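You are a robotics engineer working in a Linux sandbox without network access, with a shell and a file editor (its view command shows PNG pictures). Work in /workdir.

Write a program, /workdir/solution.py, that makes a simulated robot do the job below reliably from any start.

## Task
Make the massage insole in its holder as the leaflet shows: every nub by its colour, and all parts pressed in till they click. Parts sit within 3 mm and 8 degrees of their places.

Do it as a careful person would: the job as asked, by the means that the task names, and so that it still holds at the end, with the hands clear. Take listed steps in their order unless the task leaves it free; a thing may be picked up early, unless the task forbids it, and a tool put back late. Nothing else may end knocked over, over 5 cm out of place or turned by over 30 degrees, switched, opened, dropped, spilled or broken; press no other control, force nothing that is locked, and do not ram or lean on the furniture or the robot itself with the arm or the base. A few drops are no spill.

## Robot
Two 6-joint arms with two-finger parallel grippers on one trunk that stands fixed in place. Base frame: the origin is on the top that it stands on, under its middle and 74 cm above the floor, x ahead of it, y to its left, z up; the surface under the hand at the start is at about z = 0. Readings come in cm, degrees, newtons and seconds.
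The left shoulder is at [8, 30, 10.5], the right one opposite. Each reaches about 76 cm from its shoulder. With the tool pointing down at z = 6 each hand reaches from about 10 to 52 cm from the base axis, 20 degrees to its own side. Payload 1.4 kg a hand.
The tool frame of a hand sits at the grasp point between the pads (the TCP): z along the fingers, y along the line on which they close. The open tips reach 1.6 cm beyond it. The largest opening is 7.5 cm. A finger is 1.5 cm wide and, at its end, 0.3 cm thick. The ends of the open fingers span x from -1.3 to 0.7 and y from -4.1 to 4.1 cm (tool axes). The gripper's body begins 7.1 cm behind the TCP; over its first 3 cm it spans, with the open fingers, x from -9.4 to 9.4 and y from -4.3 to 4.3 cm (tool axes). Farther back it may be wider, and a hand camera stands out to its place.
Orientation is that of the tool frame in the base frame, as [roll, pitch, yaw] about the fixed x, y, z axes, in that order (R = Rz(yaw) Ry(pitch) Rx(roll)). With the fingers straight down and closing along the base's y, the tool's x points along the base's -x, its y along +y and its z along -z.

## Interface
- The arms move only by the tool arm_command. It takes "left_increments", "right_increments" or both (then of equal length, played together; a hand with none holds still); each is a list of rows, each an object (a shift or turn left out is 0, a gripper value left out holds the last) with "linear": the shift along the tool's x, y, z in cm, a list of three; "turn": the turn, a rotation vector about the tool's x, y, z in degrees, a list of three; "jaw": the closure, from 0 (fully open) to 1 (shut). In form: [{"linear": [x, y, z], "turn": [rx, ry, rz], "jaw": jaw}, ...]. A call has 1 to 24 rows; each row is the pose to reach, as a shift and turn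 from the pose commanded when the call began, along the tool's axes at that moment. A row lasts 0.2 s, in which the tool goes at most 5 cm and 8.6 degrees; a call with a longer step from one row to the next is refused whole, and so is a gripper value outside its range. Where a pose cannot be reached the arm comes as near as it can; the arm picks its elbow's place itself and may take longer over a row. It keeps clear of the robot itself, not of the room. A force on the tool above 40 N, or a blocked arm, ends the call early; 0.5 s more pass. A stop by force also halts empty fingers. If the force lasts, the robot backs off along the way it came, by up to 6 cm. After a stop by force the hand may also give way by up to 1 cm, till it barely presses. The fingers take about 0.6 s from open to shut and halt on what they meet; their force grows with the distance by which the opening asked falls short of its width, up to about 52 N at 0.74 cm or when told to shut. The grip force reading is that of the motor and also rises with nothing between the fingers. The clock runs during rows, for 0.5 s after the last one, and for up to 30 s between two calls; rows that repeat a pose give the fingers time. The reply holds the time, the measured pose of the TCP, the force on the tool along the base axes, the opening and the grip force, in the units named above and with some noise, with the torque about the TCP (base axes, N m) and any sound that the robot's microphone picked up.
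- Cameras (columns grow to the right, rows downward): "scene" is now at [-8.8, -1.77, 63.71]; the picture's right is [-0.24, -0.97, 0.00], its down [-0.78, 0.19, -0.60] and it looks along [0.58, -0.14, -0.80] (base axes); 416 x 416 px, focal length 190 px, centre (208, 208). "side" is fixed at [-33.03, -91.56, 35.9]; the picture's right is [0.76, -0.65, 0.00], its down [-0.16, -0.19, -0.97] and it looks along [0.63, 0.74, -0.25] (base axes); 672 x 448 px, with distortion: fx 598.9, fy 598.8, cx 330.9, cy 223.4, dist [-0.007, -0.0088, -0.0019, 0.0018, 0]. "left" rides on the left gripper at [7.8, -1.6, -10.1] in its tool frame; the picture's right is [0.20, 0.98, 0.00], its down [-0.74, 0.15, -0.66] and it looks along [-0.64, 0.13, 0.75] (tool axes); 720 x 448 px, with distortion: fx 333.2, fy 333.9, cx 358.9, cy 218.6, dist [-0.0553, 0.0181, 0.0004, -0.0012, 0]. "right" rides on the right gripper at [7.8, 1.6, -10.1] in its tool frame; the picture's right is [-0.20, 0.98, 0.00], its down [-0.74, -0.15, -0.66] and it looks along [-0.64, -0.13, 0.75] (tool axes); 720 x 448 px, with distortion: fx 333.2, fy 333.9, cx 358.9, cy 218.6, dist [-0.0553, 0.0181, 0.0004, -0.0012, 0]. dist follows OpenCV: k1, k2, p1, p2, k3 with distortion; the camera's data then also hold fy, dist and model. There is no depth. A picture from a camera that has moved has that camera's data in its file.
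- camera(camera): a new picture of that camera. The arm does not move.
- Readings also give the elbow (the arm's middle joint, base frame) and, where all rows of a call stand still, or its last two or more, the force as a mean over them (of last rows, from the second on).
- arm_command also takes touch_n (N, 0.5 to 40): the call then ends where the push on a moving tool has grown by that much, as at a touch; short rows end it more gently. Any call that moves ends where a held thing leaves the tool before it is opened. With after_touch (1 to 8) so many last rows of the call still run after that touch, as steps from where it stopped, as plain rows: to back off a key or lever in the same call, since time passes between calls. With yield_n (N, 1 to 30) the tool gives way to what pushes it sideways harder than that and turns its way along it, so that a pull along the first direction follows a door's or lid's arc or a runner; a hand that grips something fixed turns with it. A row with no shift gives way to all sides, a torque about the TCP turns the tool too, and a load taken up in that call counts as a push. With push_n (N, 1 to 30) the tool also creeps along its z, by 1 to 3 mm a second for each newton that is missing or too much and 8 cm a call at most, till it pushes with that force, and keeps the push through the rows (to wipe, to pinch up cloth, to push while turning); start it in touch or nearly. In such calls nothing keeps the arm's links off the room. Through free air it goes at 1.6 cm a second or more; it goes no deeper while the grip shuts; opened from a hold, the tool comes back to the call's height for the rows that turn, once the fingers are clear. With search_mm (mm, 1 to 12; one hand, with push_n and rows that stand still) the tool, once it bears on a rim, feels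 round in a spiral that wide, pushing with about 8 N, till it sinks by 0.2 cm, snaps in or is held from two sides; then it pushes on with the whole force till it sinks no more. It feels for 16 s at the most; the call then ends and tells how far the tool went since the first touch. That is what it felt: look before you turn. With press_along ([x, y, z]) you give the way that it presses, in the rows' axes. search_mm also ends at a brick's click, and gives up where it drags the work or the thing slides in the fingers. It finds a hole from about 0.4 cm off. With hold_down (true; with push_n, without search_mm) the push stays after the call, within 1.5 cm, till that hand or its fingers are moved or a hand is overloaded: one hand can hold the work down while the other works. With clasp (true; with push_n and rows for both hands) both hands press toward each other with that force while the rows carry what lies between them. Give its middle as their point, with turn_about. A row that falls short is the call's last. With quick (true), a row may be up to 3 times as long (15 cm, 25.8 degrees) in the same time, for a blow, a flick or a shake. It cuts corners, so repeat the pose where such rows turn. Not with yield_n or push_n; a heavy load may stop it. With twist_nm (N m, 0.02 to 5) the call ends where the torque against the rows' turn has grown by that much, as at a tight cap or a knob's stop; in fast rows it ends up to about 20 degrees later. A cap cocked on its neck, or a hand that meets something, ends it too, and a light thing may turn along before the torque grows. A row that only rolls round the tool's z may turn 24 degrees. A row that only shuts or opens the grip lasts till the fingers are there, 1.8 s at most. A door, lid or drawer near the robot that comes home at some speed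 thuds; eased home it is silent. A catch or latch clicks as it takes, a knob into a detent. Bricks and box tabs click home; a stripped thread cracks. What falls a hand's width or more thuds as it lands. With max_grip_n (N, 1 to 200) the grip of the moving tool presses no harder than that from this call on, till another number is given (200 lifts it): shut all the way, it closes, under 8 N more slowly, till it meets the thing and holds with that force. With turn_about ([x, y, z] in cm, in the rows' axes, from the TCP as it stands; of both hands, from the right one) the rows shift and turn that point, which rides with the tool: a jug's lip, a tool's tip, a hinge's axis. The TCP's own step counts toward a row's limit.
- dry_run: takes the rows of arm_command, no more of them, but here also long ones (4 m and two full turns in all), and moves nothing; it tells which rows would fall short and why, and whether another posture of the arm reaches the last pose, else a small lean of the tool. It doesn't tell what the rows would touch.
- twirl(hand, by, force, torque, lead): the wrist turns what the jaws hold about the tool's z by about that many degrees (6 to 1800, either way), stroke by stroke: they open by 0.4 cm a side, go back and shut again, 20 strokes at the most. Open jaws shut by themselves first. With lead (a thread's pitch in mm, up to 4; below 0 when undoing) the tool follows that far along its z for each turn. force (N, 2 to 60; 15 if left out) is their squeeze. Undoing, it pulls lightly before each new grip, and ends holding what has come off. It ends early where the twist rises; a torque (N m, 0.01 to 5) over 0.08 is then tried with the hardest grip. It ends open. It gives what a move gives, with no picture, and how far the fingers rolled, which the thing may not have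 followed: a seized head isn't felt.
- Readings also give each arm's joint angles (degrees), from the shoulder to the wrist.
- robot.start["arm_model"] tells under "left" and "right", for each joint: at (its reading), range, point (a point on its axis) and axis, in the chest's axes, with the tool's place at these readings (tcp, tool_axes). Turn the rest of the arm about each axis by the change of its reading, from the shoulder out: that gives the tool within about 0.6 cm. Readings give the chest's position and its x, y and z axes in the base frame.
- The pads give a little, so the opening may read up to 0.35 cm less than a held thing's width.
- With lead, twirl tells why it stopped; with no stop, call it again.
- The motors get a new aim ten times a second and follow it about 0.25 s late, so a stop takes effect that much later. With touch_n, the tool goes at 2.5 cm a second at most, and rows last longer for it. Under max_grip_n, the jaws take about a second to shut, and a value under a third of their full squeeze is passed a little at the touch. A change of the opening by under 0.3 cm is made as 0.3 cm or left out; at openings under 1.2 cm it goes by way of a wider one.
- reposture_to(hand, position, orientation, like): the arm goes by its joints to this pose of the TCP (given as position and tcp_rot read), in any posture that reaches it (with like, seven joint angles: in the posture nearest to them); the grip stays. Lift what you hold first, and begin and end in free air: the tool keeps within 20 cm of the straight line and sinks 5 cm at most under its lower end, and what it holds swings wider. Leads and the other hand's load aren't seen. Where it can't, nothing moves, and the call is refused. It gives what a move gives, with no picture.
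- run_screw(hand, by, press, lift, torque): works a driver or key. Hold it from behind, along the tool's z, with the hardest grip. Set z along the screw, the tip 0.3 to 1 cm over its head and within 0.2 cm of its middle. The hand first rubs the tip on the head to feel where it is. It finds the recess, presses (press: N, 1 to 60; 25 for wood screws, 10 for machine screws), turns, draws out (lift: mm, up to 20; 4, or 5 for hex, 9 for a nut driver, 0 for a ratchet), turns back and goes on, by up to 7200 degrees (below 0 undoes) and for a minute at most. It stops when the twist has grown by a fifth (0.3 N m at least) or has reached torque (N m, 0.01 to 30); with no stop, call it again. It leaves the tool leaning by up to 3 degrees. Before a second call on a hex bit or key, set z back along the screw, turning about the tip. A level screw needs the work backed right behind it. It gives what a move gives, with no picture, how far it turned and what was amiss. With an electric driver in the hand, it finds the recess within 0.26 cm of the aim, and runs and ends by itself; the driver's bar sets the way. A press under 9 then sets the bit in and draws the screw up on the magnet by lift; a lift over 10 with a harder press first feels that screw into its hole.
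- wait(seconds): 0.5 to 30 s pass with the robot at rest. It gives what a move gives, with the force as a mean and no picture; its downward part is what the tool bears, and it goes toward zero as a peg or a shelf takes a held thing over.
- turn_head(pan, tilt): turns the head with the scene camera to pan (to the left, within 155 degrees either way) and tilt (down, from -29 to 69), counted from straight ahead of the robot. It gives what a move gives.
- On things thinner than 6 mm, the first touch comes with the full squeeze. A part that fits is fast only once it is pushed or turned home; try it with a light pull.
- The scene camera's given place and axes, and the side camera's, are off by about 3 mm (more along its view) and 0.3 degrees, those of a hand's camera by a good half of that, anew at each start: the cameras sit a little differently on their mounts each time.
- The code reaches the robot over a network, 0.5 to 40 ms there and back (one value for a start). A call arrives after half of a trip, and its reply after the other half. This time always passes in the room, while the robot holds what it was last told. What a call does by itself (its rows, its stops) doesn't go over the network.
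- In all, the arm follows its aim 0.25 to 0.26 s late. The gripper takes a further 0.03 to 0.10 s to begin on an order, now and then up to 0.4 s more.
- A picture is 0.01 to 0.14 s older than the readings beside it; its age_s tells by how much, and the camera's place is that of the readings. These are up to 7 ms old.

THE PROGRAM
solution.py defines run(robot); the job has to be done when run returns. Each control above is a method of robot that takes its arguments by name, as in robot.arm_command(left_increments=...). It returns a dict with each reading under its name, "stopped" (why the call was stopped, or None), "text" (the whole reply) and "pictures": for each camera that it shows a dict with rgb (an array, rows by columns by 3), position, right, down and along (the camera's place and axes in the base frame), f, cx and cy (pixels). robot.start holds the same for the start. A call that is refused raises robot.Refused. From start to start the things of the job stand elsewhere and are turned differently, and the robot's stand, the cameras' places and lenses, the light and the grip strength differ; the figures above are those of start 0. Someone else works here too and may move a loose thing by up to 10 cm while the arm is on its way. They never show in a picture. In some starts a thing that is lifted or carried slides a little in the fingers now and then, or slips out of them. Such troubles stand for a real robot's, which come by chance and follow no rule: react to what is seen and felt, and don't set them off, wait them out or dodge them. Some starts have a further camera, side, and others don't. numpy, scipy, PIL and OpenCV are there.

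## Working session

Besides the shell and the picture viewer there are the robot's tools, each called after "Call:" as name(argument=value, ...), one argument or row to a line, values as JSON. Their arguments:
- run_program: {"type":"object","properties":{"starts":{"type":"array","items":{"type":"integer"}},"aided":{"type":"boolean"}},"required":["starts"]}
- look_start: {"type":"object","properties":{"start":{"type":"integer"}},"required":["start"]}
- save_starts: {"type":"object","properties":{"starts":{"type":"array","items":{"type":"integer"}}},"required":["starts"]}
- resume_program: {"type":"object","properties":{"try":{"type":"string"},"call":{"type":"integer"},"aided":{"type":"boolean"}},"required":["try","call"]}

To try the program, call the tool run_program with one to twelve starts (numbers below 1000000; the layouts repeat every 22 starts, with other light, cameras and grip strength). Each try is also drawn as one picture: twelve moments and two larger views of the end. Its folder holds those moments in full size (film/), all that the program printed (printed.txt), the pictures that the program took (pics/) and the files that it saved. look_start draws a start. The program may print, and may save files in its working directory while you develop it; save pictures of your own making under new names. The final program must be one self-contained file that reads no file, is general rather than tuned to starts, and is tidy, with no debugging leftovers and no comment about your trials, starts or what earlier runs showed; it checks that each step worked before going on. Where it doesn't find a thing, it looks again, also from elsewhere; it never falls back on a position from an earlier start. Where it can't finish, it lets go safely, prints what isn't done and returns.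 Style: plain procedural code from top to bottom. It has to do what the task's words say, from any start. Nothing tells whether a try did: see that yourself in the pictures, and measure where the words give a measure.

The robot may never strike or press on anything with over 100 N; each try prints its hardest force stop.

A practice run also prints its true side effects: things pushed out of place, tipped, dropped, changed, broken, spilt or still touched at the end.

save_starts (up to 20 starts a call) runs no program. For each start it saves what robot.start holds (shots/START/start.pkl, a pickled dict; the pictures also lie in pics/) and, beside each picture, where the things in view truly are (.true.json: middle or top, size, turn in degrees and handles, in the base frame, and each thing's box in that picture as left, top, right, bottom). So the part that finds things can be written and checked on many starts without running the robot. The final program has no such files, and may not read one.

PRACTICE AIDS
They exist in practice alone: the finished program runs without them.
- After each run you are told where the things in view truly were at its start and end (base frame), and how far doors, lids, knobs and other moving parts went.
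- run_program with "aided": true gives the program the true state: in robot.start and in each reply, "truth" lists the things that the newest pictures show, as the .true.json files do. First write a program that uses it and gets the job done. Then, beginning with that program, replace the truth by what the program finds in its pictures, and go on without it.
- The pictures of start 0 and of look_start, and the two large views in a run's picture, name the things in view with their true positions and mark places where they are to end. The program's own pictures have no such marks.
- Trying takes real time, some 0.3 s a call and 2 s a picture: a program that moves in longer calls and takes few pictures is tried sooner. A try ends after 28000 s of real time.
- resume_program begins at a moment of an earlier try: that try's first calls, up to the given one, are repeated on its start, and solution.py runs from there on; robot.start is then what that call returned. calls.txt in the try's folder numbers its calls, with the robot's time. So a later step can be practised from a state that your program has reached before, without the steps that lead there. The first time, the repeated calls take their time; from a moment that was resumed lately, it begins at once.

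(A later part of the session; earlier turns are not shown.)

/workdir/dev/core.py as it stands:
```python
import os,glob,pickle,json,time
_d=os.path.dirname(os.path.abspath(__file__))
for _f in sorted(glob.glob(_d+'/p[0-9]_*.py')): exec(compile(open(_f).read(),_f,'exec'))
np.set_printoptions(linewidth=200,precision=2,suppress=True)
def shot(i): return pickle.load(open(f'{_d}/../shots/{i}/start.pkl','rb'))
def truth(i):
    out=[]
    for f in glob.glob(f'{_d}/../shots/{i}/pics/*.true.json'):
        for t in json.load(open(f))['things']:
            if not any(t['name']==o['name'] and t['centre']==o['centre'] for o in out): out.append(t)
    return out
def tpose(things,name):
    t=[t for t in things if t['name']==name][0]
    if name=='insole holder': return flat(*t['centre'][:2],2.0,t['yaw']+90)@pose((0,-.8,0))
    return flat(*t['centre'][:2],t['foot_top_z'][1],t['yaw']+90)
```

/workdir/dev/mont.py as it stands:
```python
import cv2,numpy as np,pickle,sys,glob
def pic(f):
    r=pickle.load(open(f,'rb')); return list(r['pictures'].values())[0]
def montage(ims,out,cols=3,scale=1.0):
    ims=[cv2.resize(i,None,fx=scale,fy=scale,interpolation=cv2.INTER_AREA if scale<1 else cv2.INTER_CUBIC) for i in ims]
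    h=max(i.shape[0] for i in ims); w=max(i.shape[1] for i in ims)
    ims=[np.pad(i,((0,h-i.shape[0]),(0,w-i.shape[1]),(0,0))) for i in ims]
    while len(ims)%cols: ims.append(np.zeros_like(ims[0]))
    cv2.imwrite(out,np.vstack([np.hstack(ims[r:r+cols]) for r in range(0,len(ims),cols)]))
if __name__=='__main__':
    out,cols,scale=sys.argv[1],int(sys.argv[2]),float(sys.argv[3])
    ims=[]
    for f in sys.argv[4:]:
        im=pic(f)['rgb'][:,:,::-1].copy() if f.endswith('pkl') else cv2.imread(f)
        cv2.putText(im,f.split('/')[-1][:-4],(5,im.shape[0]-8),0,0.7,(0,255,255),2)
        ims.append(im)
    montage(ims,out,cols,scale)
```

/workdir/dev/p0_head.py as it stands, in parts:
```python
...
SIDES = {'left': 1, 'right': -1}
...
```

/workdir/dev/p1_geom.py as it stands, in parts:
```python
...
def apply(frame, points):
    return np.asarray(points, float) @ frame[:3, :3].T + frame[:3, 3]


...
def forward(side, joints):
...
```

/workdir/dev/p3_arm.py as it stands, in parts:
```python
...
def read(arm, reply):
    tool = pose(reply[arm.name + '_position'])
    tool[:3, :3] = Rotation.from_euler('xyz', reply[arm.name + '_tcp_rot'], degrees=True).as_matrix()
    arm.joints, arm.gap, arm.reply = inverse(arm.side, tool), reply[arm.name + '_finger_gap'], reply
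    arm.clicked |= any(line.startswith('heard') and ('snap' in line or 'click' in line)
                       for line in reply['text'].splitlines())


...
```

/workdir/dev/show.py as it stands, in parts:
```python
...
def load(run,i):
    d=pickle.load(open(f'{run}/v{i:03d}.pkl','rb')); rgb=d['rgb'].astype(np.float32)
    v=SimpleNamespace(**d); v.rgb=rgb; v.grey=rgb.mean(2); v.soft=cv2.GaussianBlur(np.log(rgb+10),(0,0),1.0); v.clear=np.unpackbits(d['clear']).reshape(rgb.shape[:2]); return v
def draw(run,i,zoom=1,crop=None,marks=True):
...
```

```bash
cd /workdir; grep -n "INSTALL" runs/016_start1/log.txt | tr '\n' ' '; echo; awk '/^INSTALL/{n++} n==1' runs/016_start1/log.txt | grep -v "^  fit\|^  learn" | sed -n '12,50p' | cut -c1-190; echo; awk '/^INSTALL/{n++} n==12' runs/016_start1/log.txt | cut -c1-190 | head -40
```

```text
52:INSTALL black nub 131:INSTALL heel cushion 177:INSTALL arch support 235:INSTALL black nub 341:INSTALL black nub 379:INSTALL black nub 426:INSTALL blue nub 477:INSTALL blue nub 516:INSTALL blue nub 566:INSTALL yellow nub 602:INSTALL yellow nub 653:INSTALL yellow nub 
  send t=43.4 right 4 1.0 {'max_grip_n': 35} at [ 27.65 -16.19   3.43] slack [ 0.03  0.26  0.37 -0.38  0.18  0.26] F [-1.3, 0.3, 2.2] gap 1.12 35.3  
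  send t=44.7 right 4 None  at [ 27.58 -16.16   6.75] slack [-0.18 -0.81 -0.7   0.54  0.04  0.15] F [-1.7, -1.7, -3.2] gap 1.12 34.9  
  send t=45.4 right 1 None  at [ 27.45 -16.22   8.12] slack [-0.23 -0.29 -0.56  0.07  0.01  0.1 ] F [-2.0, -1.8, -2.3] gap 1.12 35.0  
  send t=47.9 right 10 None  at [25.72  8.11  7.13] slack [ 0.54  0.85 -0.74  0.37 -0.22  0.4 ] F [-4.0, -10.0, -3.2] gap 1.12 35.4  
LOOK 12 right
miss black nub 0 [-0.33 -0.33 -1.8  -3.07  1.21  0.27] in tool [0.53 0.21 1.77] held [-0.03 -0.02  1.72]
  send t=49.8 right 6 None  at [25.36  8.15  5.65] slack [ 0.27 -0.04  0.61  0.37  0.47  0.34] F [2.5, 3.1, 1.7] gap 1.12 35.1  
poise short [-0.04  0.08  0.02] shoulder -0.59
  send t=51.8 right 7 None  at [25.35  8.15  5.13] slack [ 0.31  2.35  0.45 -0.64  0.05  0.03] F [2.7, 3.8, 8.8] gap 1.12 35.3  
LOOK 13 right
miss black nub 1 [ 0.13 -0.29  0.1  -0.98 -0.55 -0.33] in tool [ 0.24 -0.21 -0.11] held [-0.02 -0.02  1.73]
  send t=53.8 right 6 None  at [25.41  7.79  6.12] slack [ 0.26 -0.97  0.34  0.18  0.37  0.52] F [3.5, 6.8, 1.1] gap 1.12 34.9  
poise short [-0.23 -0.01  0.2 ] shoulder 0.23
  send t=55.1 right 4 None  at [25.34  7.89  6.14] slack [ 0.19 -0.35 -0.63  0.99  0.53  0.56] F [3.8, 6.0, 1.3] gap 1.12 35.3  
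poise short [0.71 0.15 0.12] shoulder 0.85
  send t=56.4 right 4 None  at [25.13  7.49  6.23] slack [ 0.14 -0.36 -0.58  0.29  0.49  0.3 ] F [-1.7, -5.0, -1.7] gap 1.12 35.1  
poise short [-0.41  0.02 -0.22] shoulder 0.84
  send t=58.3 right 7 None  at [25.09  7.37  5.13] slack [ 0.19  2.45  0.28 -0.72 -0.1   0.05] F [0.1, 1.6, 6.9] gap 1.12 35.2  
LOOK 14 right
miss black nub 2 [ 0.4   0.48  0.08  0.71 -0.44  0.08] in tool [-0.58 -0.22 -0.09] held [-0.03 -0.01  1.72]
  send t=60.2 right 6 None  at [25.35  7.47  5.97] slack [ 0.18 -0.79 -0.37  0.37  0.41  0.58] F [0.2, 1.6, -1.0] gap 1.12 35.1  
poise short [-0.03  0.03  0.25] shoulder 0.41
  send t=62.2 right 7 None  at [25.25  7.45  5.15] slack [ 0.1   2.05  1.08 -1.29 -0.16 -0.06] F [0.7, 1.7, 7.0] gap 1.12 34.9  
LOOK 15 right
miss black nub 3 [ 0.14  0.38  0.08  0.56  0.21 -0.24] in tool [-0.4  -0.01 -0.08] held [-0.03 -0.01  1.72]
  send t=64.0 right 6 None  at [25.51  8.01  5.82] slack [ 0.1  -1.37  0.41  0.16  0.47  0.48] F [0.1, -0.7, -1.9] gap 1.12 34.6  
poise short [-0.24  0.09  0.15] shoulder -0.17
  send t=65.3 right 4 None  at [25.61  8.25  6.01] slack [ 0.14 -1.18  0.61  0.4   0.72  0.7 ] F [2.1, 5.1, 1.1] gap 1.12 35.4  
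poise short [0.14 0.29 0.29] shoulder 0.02
  send t=66.7 right 4 None  at [25.54  8.1   5.99] slack [ 0.09 -1.14  0.43  0.27  0.62  0.33] F [0.7, 1.0, -0.3] gap 1.12 34.9  
poise short [-0.08  0.01 -0.26] shoulder 0.06
  send t=68.6 right 7 None  at [25.45  8.    5.12] slack [ 0.14  2.13  0.9  -1.09  0.06  0.17] F [-3.8, -6.2, 3.6] gap 1.12 35.1  
LOOK 16 right
miss black nub 4 [-0.08 -0.27  0.09 -0.69  0.73  0.14] in tool [ 0.28 -0.01 -0.09] held [-0.02 -0.01  1.73]
  send t=70.5 right 6 None  at [25.38  7.75  5.93] slack [ 0.07 -0.86 -0.2   0.35  0.26  0.46] F [0.8, 1.1, -0.4] gap 1.12 35.1  
poise short [-0.06 -0.12  0.14] shoulder 0.34
  send t=72.4 right 7 None  at [25.29  7.76  4.64] slack [ 0.01  1.74  0.45 -0.48 -0.06 -0.03] F [-0.6, -4.0, 2.5] gap 1.12 35.1  
LOOK 17 right
miss black nub 5 [ 0.03 -0.01  0.61  0.24  0.26 -0.1 ] in tool [-0.   -0.03 -0.61] held [-0.03 -0.01  1.72]

INSTALL yellow nub
plan yellow nub right score 12.6 tilt 18 turns 30 45
  send t=438.1 right 8 None  at [ 39.37 -16.89   7.59] slack [-0.12 -1.09  0.51 -0.11 -0.19 -0.06] F [3.2, 2.0, 1.8] gap 1.9 0.0  
  send t=438.9 right 1 0.65  at [ 39.55 -16.72   6.16] slack [ 0.12 -0.02  1.38 -0.63  0.16  0.09] F [0.9, -0.4, 3.0] gap 2.6 0.0  
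LOOK 74 right
  fit 74 any n 37 share 1.00 at [ 27.1  -22.11   1.83] yaw -2.3 slant 0.5 moved [-0.14  0.13  0.06  0.5  -0.37  0.2 ] sd [0.1  0.19 0.16 0.53 0.76 0.9 ]
  fit 74 any n 37 share 1.00 at [ 26.38 -20.3    1.67] yaw -10.6 slant 1.5 moved [ 0.64  0.19 -0.13  0.89 -1.26 -0.14] sd [0.17 0.55 0.23 0.65 1.11 2.45]
  fit 74 any n 37 share 0.79 at [ 25.87 -16.62   1.73] yaw -26.5 slant 1.4 moved [ 0.63  0.12 -0.07  0.89 -1.12 -0.04] sd [0.06 0.56 0.22 0.63 1.14 2.38]
plan yellow nub right score 12.6 tilt 18 turns 30 45
  send t=441.5 right 2 None  at [ 39.62 -16.63  10.8 ] slack [ 0.02 -1.14 -0.17  0.21  0.12  0.1 ] F [-0.2, -0.6, -2.0] gap 2.6 0.0  
  send t=443.4 right 7 None  at [ 24.29 -22.61  16.39] slack [ 0.09 -0.94  0.81  0.32  0.61  0.93] F [1.9, 1.9, 2.4] gap 2.6 0.1  
LOOK 75 right
  fit 75 any n 180 share 0.90 at [ 27.19 -22.28   1.81] yaw -2.5 slant 0.3 moved [ 0.2  -0.04  0.01 -0.19  0.24 -0.04] sd [0.01 0.01 0.02 0.15 0.11 0.04]
  learn right [-0.01  0.02  0.19  0.9   1.99 -1.49] left over z 0.01 slant 0.24
plan yellow nub right score 12.6 tilt 18 turns 30 45
  send t=446.5 right 7 None  at [ 39.21 -17.03   8.18] slack [-0.14  1.1  -1.07 -0.29 -0.56 -0.44] F [-1.6, 0.9, 0.4] gap 2.6 0.0  
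  send t=447.2 right 1 0.65  at [ 39.01 -16.8    6.19] slack [ 0.07  1.06  0.31 -0.7  -0.27 -0.38] F [1.0, 0.1, 2.5] gap 2.6 0.2  
LOOK 76 right
  fit 76 any n 40 share 1.00 at [ 27.31 -22.11   2.04] yaw -1.7 slant 1.0 moved [0.09 0.14 0.23 0.29 0.8  0.75] sd [0.03 0.06 0.13 0.52 0.43 0.26]
  fit 76 any n 38 share 0.88 at [ 26.56 -20.53   1.73] yaw -9.2 slant 1.2 moved [ 0.84 -0.03 -0.07  0.75 -0.91  1.31] sd [0.03 0.15 0.26 0.7  1.25 0.57]
  fit 76 any n 39 share 0.75 at [ 26.01 -17.99   1.69] yaw -20.3 slant 1.6 moved [ 0.79 -0.24 -0.11  0.92 -1.29  2.19] sd [0.06 0.1  0.24 0.68 1.22 0.41]
plan yellow nub right score 12.6 tilt 18 turns 30 45
  send t=449.5 right 2 None  at [ 38.72 -16.9   11.01] slack [ 0.1  -0.17 -0.9   0.06 -0.16 -0.25] F [-1.5, -1.1, -3.0] gap 2.6 0.0  
  send t=451.4 right 7 None  at [ 24.08 -22.7   16.42] slack [ 0.21 -0.28  0.33  0.4   0.61  0.88] F [-0.4, -0.8, -1.1] gap 2.6 0.1  
LOOK 77 right
  fit 77 any n 181 share 0.91 at [ 27.2  -22.22   1.77] yaw -2.4 slant 0.3 moved [ 0.72  0.29 -0.03 -0.13  0.24  0.09] sd [0.01 0.01 0.02 0.15 0.11 0.04]
  learn right [-0.01  0.01  0.16  0.86  1.99 -1.5 ] left over z -0.01 slant 0.21
plan yellow nub right score 12.6 tilt 18 turns 30 45
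  send t=455.0 right 7 None  at [ 39.28 -16.82   8.05] slack [-0.15  0.62 -0.74 -0.32 -0.18 -0.32] F [-2.4, -0.3, 0.5] gap 2.6 0.0  
  send t=455.8 right 1 0.65  at [ 39.15 -16.74   6.02] slack [ 0.07  0.75  0.33 -0.36  0.4   0.05] F [-2.7, -2.5, 0.0] gap 2.6 0.0  
LOOK 78 right
  fit 78 any n 36 share 0.97 at [ 27.15 -22.09   1.86] yaw -2.2 slant 0.4 moved [-0.08  0.11  0.07  0.5  -0.19  0.19] sd [0.1  0.19 0.17 0.54 0.79 0.9 ]
  fit 78 any n 36 share 0.90 at [ 26.45 -20.34   1.71] yaw -10.3 slant 1.2 moved [ 0.97  0.36 -0.09  0.77 -0.87  0.14] sd [0.18 0.55 0.26 0.72 1.26 2.45]
  fit 78 any n 37 share 0.70 at [ 25.92 -16.76   1.76] yaw -25.8 slant 1.1 moved [ 0.94  0.19 -0.04  0.78 -0.78  0.63] sd [0.06 0.56 0.25 0.7  1.29 2.39]
plan yellow nub right score 12.6 tilt 18 turns 30 45
  send t=458.2 right 2 None  at [ 38.98 -16.87  10.9 ] slack [ 0.15 -0.38 -0.89  0.28  0.36  0.05] F [-0.8, 0.3, -1.9] gap 2.6 0.0  
  send t=460.1 right 7 None  at [ 24.18 -22.66  16.29] slack [ 0.32 -0.36  0.11  0.76  0.41  0.5 ] F [2.9, 0.7, 0.8] gap 2.6 0.0  
LOOK 79 right
  fit 79 any n 179 share 0.91 at [ 27.26 -22.22   1.81] yaw -2.5 slant 0.1 moved [ 0.78  0.23  0.01 -0.04  0.09 -0.1 ] sd [0.01 0.01 0.02 0.15 0.11 0.04]
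  learn right [-0.01  0.01  0.17  0.85  1.99 -1.5 ] left over z 0.01 slant 0.08
```

```bash
cd /workdir; awk '/^INSTALL/{n++} n==3' runs/016_start3/log.txt | cut -c1-170 | head -40; grep survey runs/016_*/log.txt | grep "heel\|arch"
```

```text
INSTALL arch support
plan arch support left score 13.6 tilt 0 turns 0 0
  send t=116.7 left 2 None  at [20.79  6.17 10.88] slack [ 0.17 -0.95 -0.33  0.39 -0.01  0.17] F [-0.4, -0.1, -0.4] gap 0.0 27.9  
  send t=120.3 left 15 None  at [33.56 37.08 15.63] slack [-0.19 -0.46 -1.02  0.66 -0.39  0.26] F [2.5, 1.0, 0.9] gap 0.0 28.0  
LOOK 24 left
  fit 24 any n 37 share 0.62 at [36.57 39.44  1.82] yaw 9.5 slant 0.1 moved [  0.36  -0.2    0.02  -0.09   0.07 -10.51] sd [0.06 0.04 0.13 0.5  0.49 0.76]
  fit 24 any n 37 share 0.62 at [36.57 39.44  1.82] yaw 9.5 slant 0.1 moved [  0.36  -0.2    0.02  -0.09   0.07 -10.51] sd [0.06 0.04 0.13 0.5  0.49 0.76]
  send t=122.6 left 8 None  at [28.66 28.36 20.73] slack [ 0.78 -0.56  0.17  0.61  0.68  1.  ] F [1.1, 0.7, -0.7] gap 0.0 27.8  
LOOK 25 left
  fit 25 any n 24 share 0.40 at [37.05 39.64  1.93] yaw 19.2 slant 0.0 moved [ 0.47  0.23  0.13 -0.03  0.02 -6.14] sd [0.11 0.15 0.21 0.5  0.49 1.35]
  fit 25 any n 24 share 0.40 at [37.05 39.64  1.93] yaw 19.2 slant 0.0 moved [ 0.47  0.23  0.13 -0.03  0.02 -6.14] sd [0.11 0.15 0.21 0.5  0.49 1.35]
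  send t=125.6 left 11 None  at [39.63 29.58 14.42] slack [-0.2   0.98 -1.36  0.94 -0.43 -0.45] F [-4.3, -0.6, -1.7] gap 0.0 27.7  
survey arch support 0.23 [36.93 38.55  1.8 ] 49
  send t=127.3 left 5 None  at [30.68 35.99 17.76] slack [-0.36 -0.27  0.09 -0.24  0.21  0.13] F [-1.5, -0.6, -1.1] gap 0.0 27.7  
LOOK 26 left
  fit 26 any n 35 share 0.58 at [36.48 39.44  2.  ] yaw 8.9 slant 0.1 moved [ 0.21 -0.24  0.2  -0.05 -0.01 -8.93] sd [0.08 0.05 0.13 0.5  0.48 0.8 ]
  fit 26 any n 35 share 0.58 at [36.48 39.44  2.  ] yaw 8.9 slant 0.1 moved [ 0.21 -0.24  0.2  -0.05 -0.01 -8.93] sd [0.08 0.05 0.13 0.5  0.48 0.8 ]
  send t=129.4 left 7 None  at [23.66 40.64 20.83] slack [-0.52 -0.23  0.24  0.72 -0.68 -0.42] F [2.2, -0.4, 2.5] gap 0.0 28.0  
LOOK 27 left
  fit 27 any n 34 share 0.57 at [36.65 39.42  1.8 ] yaw 13.9 slant 0.1 moved [ 1.1  -0.49 -0.    0.01  0.06 -4.24] sd [0.19 0.02 0.19 0.5  0.47 1.3 ]
  fit 27 any n 34 share 0.57 at [36.65 39.42  1.8 ] yaw 13.9 slant 0.1 moved [ 1.1  -0.49 -0.    0.01  0.06 -4.24] sd [0.19 0.02 0.19 0.5  0.47 1.3 ]
Traceback (most recent call last):
  File "solution.py", line 1050, in run
    _run(robot)
    ~~~~^^^^^^^
  File "solution.py", line 1008, in run
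    install(work, part)
    ~~~~~~~^^^^^^^^^^^^
  File "solution.py", line 938, in install
    grip = take(work, part)
  File "solution.py", line 791, in take
    locate(work, arm, thing)
    ~~~~~~^^^^^^^^^^^^^^^^^^
  File "solution.py", line 730, in locate
    raise Trouble(f'the {thing.name} is not to be found')
<run_path>.Trouble: the arch support is not to be found

runs/016_start0/log.txt:survey heel cushion 0.87 [24.43 21.2   1.8 ] 0
runs/016_start0/log.txt:survey arch support 0.85 [36.36 20.5   1.8 ] 3
runs/016_start1/log.txt:survey heel cushion 0.01 [52.97  3.22  1.8 ] 0
runs/016_start1/log.txt:survey arch support 0.78 [35.93 40.    1.8 ] 25
runs/016_start3/log.txt:survey heel cushion 0.23 [26.24 38.19  1.8 ] 0
runs/016_start3/log.txt:survey arch support 0.35 [37.12 38.65  1.8 ] 39
runs/016_start3/log.txt:survey arch support 0.23 [36.93 38.55  1.8 ] 49
runs/016_start6/log.txt:survey heel cushion 0.87 [25.85 18.64  1.8 ] 0
runs/016_start6/log.txt:survey arch support 0.60 [37.6 18.9  1.8] 12
```

```bash
cd /workdir/dev; python3 show.py 016_start3 2 1.1 - 24 25n 26n 27
```

```text
(no output)
```

View /workdir/tmp/a.png

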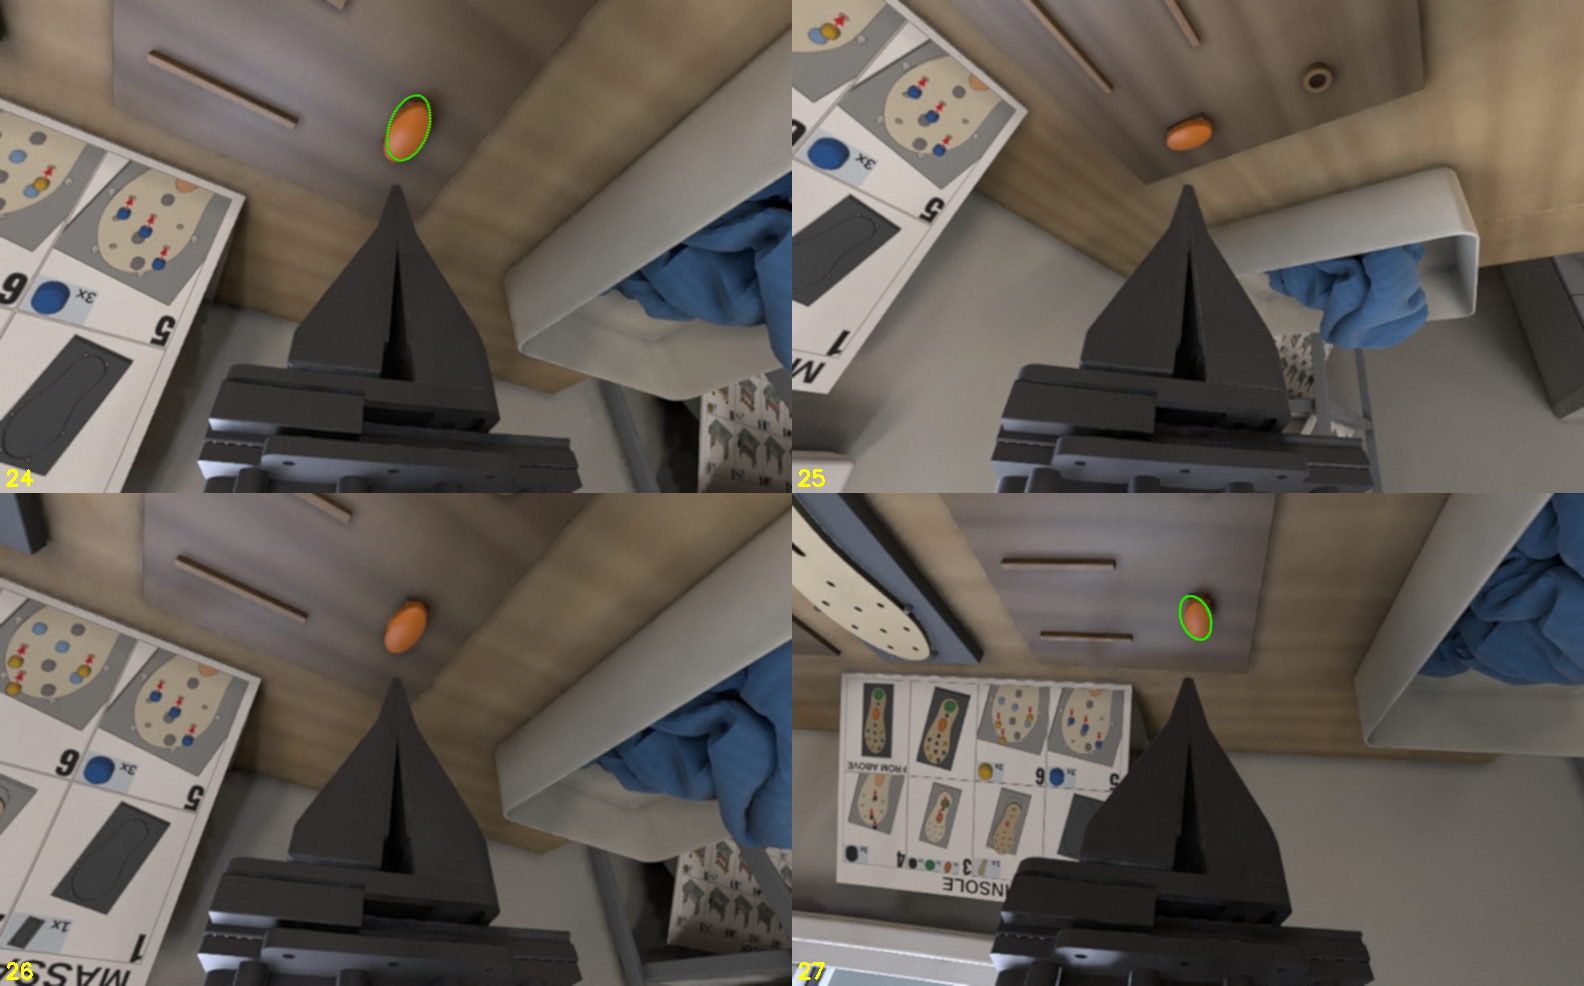

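```bash
cd /workdir/dev; python3 - <<'E'
from show import *
r='/workdir/runs/016_start1'
montage([draw(r,74,1.1,None,False),draw(r,75,1.1,None,True),draw('/workdir/runs/016_start0',8,1.1,None,False),draw(r,69,1.1,None,True)],'/workdir/tmp/a.png',2)
E
awk '/^INSTALL/{n++} n==11' ../runs/016_start6/log.txt | grep -v "^  learn" | cut -c1-170 | sed -n 12,40p
```

```text
  send t=369.8 right 4 None  at [ 28.45 -39.76   6.9 ] slack [-0.13 -0.85 -0.3   0.06 -0.47  0.03] F [-0.5, 0.1, -1.5] gap 1.08 34.8  
  send t=370.7 right 1 None  at [ 28.41 -39.72   8.19] slack [-0.12 -0.26 -0.4   0.07 -0.35  0.03] F [-2.4, 1.8, -3.2] gap 1.08 35.3  
  send t=373.1 right 9 None  at [ 41.81 -22.63   8.14] slack [ 0.13  0.66 -0.6   0.25  0.07  0.3 ] F [-3.8, -1.6, -1.6] gap 1.08 34.8  
  send t=373.8 right 1 None  at [ 42.01 -22.91   6.95] slack [-0.16  0.86  0.55 -0.32  0.48 -0.22] F [0.1, 0.8, 2.2] gap 1.08 35.2  
LOOK 65 right
  fit 65 any n 17 share 1.00 at [-0.03 -0.01  1.66] yaw 165.1 slant 179.9 moved [-0.04 -0.01 -0.04 -0.    0.02  0.  ] sd [0.02 0.02 0.04 0.3  0.3  0.3 ]
  fit 65 bright n 58 share 1.00 at [ 34.17 -20.17   2.77] yaw 0.4 slant 0.1 moved [-0.05 -0.11  0.01 -0.25 -0.14 -0.07] sd [0.04 0.01 0.02 0.5  0.29 0.14]
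miss yellow nub 0 [-0.67 -0.17 -1.83 -1.14  4.09  0.05] in tool [0.82 0.02 1.78] held [-0.03 -0.01  1.66]
  send t=375.9 right 6 None  at [ 41.36 -23.05   5.54] slack [-0.16  0.25 -0.03  0.11  0.44  0.27] F [3.0, 1.1, 0.3] gap 1.08 34.8  
poise short [-0.3   0.06 -0.05] shoulder -0.30
  send t=377.2 right 4 None  at [ 41.64 -23.03   5.5 ] slack [-0.19  0.2   0.05  0.5   0.28  0.21] F [0.8, 0.7, 0.1] gap 1.08 35.1  
poise short [ 0.27 -0.14 -0.08] shoulder -0.35
  send t=378.6 right 4 None  at [ 41.53 -23.02   5.53] slack [-0.16  0.25 -0.01  0.46  0.48  0.49] F [4.7, 1.5, 1.5] gap 1.08 34.5  
poise short [0.07 0.14 0.25] shoulder -0.30
  send t=380.5 right 7 None  at [ 41.51 -23.04   4.53] slack [-0.06  1.26  0.6  -0.66  0.1   0.09] F [3.3, 0.5, 6.1] gap 1.08 34.6  
LOOK 66 right
  fit 66 any n 17 share 1.00 at [-0.04 -0.02  1.68] yaw 165.1 slant 179.8 moved [-0.06 -0.02 -0.03 -0.01  0.    0.  ] sd [0.02 0.02 0.04 0.3  0.3  0.3 ]
  fit 66 bright n 50 share 1.00 at [ 34.14 -20.12   2.82] yaw 0.3 slant 0.0 moved [-0.03  0.04  0.04  0.04  0.   -0.02] sd [0.07 0.03 0.08 0.73 0.63 0.39]
  fit 66 bright n 45 share 0.66 at [ 34.5  -20.27   3.17] yaw 2.2 slant 3.5 moved [ 0.73  0.5   0.37 -0.53  3.45 -6.14] sd [0.01 0.01 0.06 0.94 0.19 0.32]
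  fit 66 bright n 47 share 0.57 at [ 34.17 -20.15   2.88] yaw 0.7 slant 0.6 moved [  0.67   1.02   0.08  -0.54   0.32 -11.69] sd [0.04 0.02 0.05 0.7  0.38 0.27]
  send t=382.6 right 4 None  at [ 41.45 -22.94  10.53] slack [-0.27 -0.68 -0.15 -0.05 -0.01 -0.02] F [-5.2, -2.4, -2.3] gap 1.08 34.4  
  send t=384.3 right 6 None  at [ 29.05 -21.42  16.77] slack [ 0.38 -0.78  0.81  0.4   0.52  0.66] F [2.4, 0.4, 1.8] gap 1.08 34.7  
LOOK 67 right
  fit 67 bright n 102 share 1.00 at [ 34.04 -19.89   2.64] yaw 0.5 slant 0.1 moved [-0.13  0.27 -0.14  0.    0.05  0.1 ] sd [0.04 0.01 0.04 0.53 0.32 0.08]
  send t=386.3 right 6 None  at [ 41.75 -22.78   8.16] slack [-0.21  0.48 -0.3  -0.16  0.21 -0.27] F [-6.3, -1.4, -1.7] gap 1.08 34.7  
  send t=387.0 right 1 None  at [ 41.89 -22.4    6.89] slack [-0.03  0.2   1.49 -0.95 -0.27  0.18] F [3.8, -0.3, 3.1] gap 1.08 34.1  
LOOK 68 right
  fit 68 any n 17 share 1.00 at [-0.02 -0.01  1.65] yaw 165.1 slant 179.9 moved [-0.04 -0.01 -0.05 -0.    0.03  0.  ] sd [0.03 0.02 0.04 0.3  0.3  0.3 ]
  fit 68 bright n 59 share 1.00 at [ 34.13 -19.93   2.83] yaw 0.4 slant 0.2 moved [ 0.04 -0.06  0.15 -0.15 -0.14 -0.05] sd [0.04 0.01 0.02 0.5  0.34 0.14]
```

View /workdir/tmp/a.png

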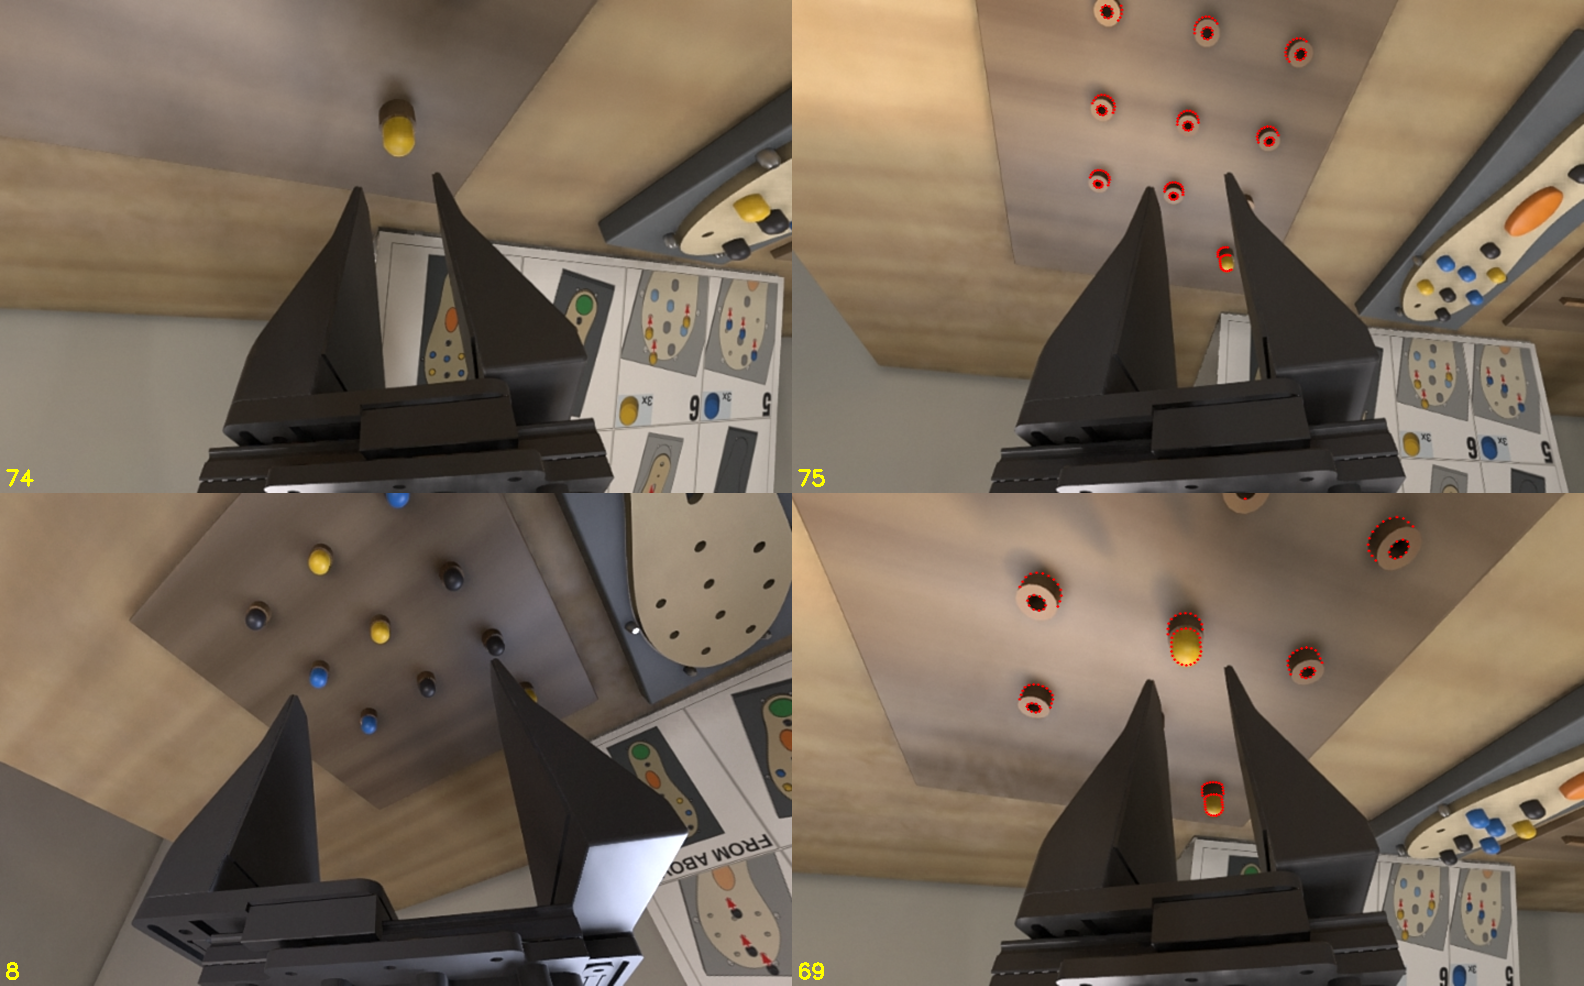

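```bash
cd /workdir/dev; cat > q1.py <<'E'
from show import *
import re
for s in (1,0,6,3):
    run=f'/workdir/runs/016_start{s}'; L=open(run+'/log.txt').read().split('\n'); prev=None; idx=None; out=[]
    for k,l in enumerate(L):
        if l.startswith('LOOK'): idx=int(l.split()[1])
        if l.startswith('miss'):
            m=re.match(r'miss (\w+) \w+ (\d) \[(.*?)\].*held \[(.*?)\]',l); t=int(m[2]); miss=np.array(m[3].split(),float); held=np.array(m[4].split(),float)
            d=pickle.load(open(f'{run}/v{idx:03d}.pkl','rb')); side=SIDES[d['name']]
            if t==0: off=d['offsets']; j0=d['joints'][0]
            def tipat(j): return apply(forward(side,j+off),held+(0,0,.7))
            hole=tipat(d['joints'])+miss[:3]
            jf=d['joints'].copy(); jf[0]=j0; holef=tipat(jf)+miss[:3]
            if t==0: h0=hole; r=h0[:2]-(6,30*side); r/=np.linalg.norm(r); R=np.array([[r[0],r[1],0],[-r[1],r[0],0],[0,0,1]]); out.append('\n'+m[1][:4])
            else: out.append('%s %.2f t0:%.2f|'%(R@(hole-h0),miss[2],(R@(holef-h0))[1]))
    print(s,' '.join(out))
E
python3 q1.py
```

```text
1 
blac [ 0.01 -0.01 -0.06] 0.10 t0:-0.17| [ 0.02 -0.06 -0.09] 0.08 t0:-0.31| [-0.   -0.   -0.07] 0.08 t0:-0.32| [-0.04 -0.02 -0.09] 0.09 t0:-0.32| [-0.06  0.04 -0.06] 0.61 t0:-0.34| 
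heel [-0.07 -0.02 -0.02] 0.52 t0:0.04| 
arch [-0.13 -0.07 -0.05] 0.15 t0:-0.17| [-0.12 -0.07 -0.02] 0.17 t0:-0.23| [-0.15 -0.02 -0.02] 0.68 t0:-0.25| 
blac [-0.04 -0.05 -0.16] 0.05 t0:-0.08| [-0.09 -0.14 -0.15] 0.05 t0:-0.30| [-0.1  -0.05 -0.19] 0.06 t0:-0.30| [-0.09 -0.05 -0.18] 0.07 t0:-0.31| [-0.1  -0.13 -0.16] 0.04 t0:-0.32| 
blac [-0.08  0.05 -0.28] 0.06 t0:0.16| [-0.16 -0.02 -0.34] 0.58 t0:0.16| 
blac [-0.11 -0.05 -0.07] 0.89 t0:0.02| 
blac [-0.04  0.01 -0.05] 0.08 t0:-0.14| [-0.14 -0.02 -0.08] 0.62 t0:-0.15| 
blue [-0.12 -0.03 -0.13] 0.62 t0:0.02| 
blue [-0.09 -0.11 -0.09] 0.72 t0:-0.10| 
blue [ 0.    0.02 -0.05] 0.10 t0:-0.09| [-0.07 -0.   -0.03] 0.63 t0:-0.12| 
yell [-0.1  -0.1  -0.09] 0.57 t0:0.03| 
yell [ 0.01  0.01 -0.13] 0.05 t0:-0.09| [-0.01  0.01 -0.07] 0.61 t0:-0.21|
0 
blac [-0.06  0.02 -0.06] 0.53 t0:0.07| 
heel [-0.04 -0.11 -0.07] 0.11 t0:0.02| [-0.04 -0.02 -0.05] 0.13 t0:0.08| [-0.09 -0.1  -0.09] 0.65 t0:0.13| 
arch [-0.07 -0.11 -0.12] 0.27 t0:0.08| [-0.03 -0.1  -0.08] 0.26 t0:0.11| [-0.09 -0.12 -0.09] 0.17 t0:0.13| [-0.11  0.1  -0.14] 0.31 t0:0.15| 
blac [-0.15  0.18 -0.09] 0.63 t0:0.08| 
blac [-0.11  0.18 -0.04] 0.59 t0:0.04| 
blac [-0.01  0.09 -0.06] 0.56 t0:0.01| 
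blue [-0.    0.09 -0.01] 0.59 t0:-0.06| 
blue [-0.09  0.2   0.01] 0.50 t0:0.07| 
blue [-0.08  0.19 -0.03] 0.69 t0:0.09| 
yell [-0.11  0.02 -0.03] 0.55 t0:0.02| 
yell [-0.12  0.11  0.06] 0.73 t0:0.07|
6 
blac [ 0.02  0.03 -0.  ] 0.58 t0:-0.02| 
heel [ 0.   -0.1  -0.06] 0.09 t0:0.01| [-0.03 -0.08 -0.06] 0.09 t0:0.13| [-0.05 -0.01 -0.05] 0.07 t0:0.22| [-0.05  0.   -0.03] 0.59 t0:0.28| 
arch [-0.06 -0.02 -0.11] 0.14 t0:0.11| [-0.06 -0.01 -0.13] 0.09 t0:0.11| [-0.08 -0.01 -0.1 ] 0.66 t0:0.16| 
blac [-0.07 -0.01 -0.04] 0.58 t0:0.05| 
blac [ 0.03  0.06 -0.02] 0.57 t0:0.00| 
blac [-0.02 -0.05 -0.07] 0.58 t0:-0.00| 
blue [ 0.06 -0.07  0.02] 0.56 t0:-0.06| 
blue [-0.02  0.07  0.  ] 0.52 t0:0.05| 
blue [-0.02 -0.11  0.05] 0.65 t0:-0.00| 
yell [-0.03  0.03  0.01] 0.53 t0:0.06| 
yell 
yell 
yell [ 0.05  0.02 -0.  ] 0.64 t0:0.02|
3 
blac [-0.01  0.03 -0.06] 0.15 t0:-0.17| [-0.09  0.   -0.07] 0.68 t0:-0.25| 
heel [-0.08  0.05 -0.11] 0.01 t0:0.06| [-0.21  0.12 -0.06] 0.56 t0:0.03|
```

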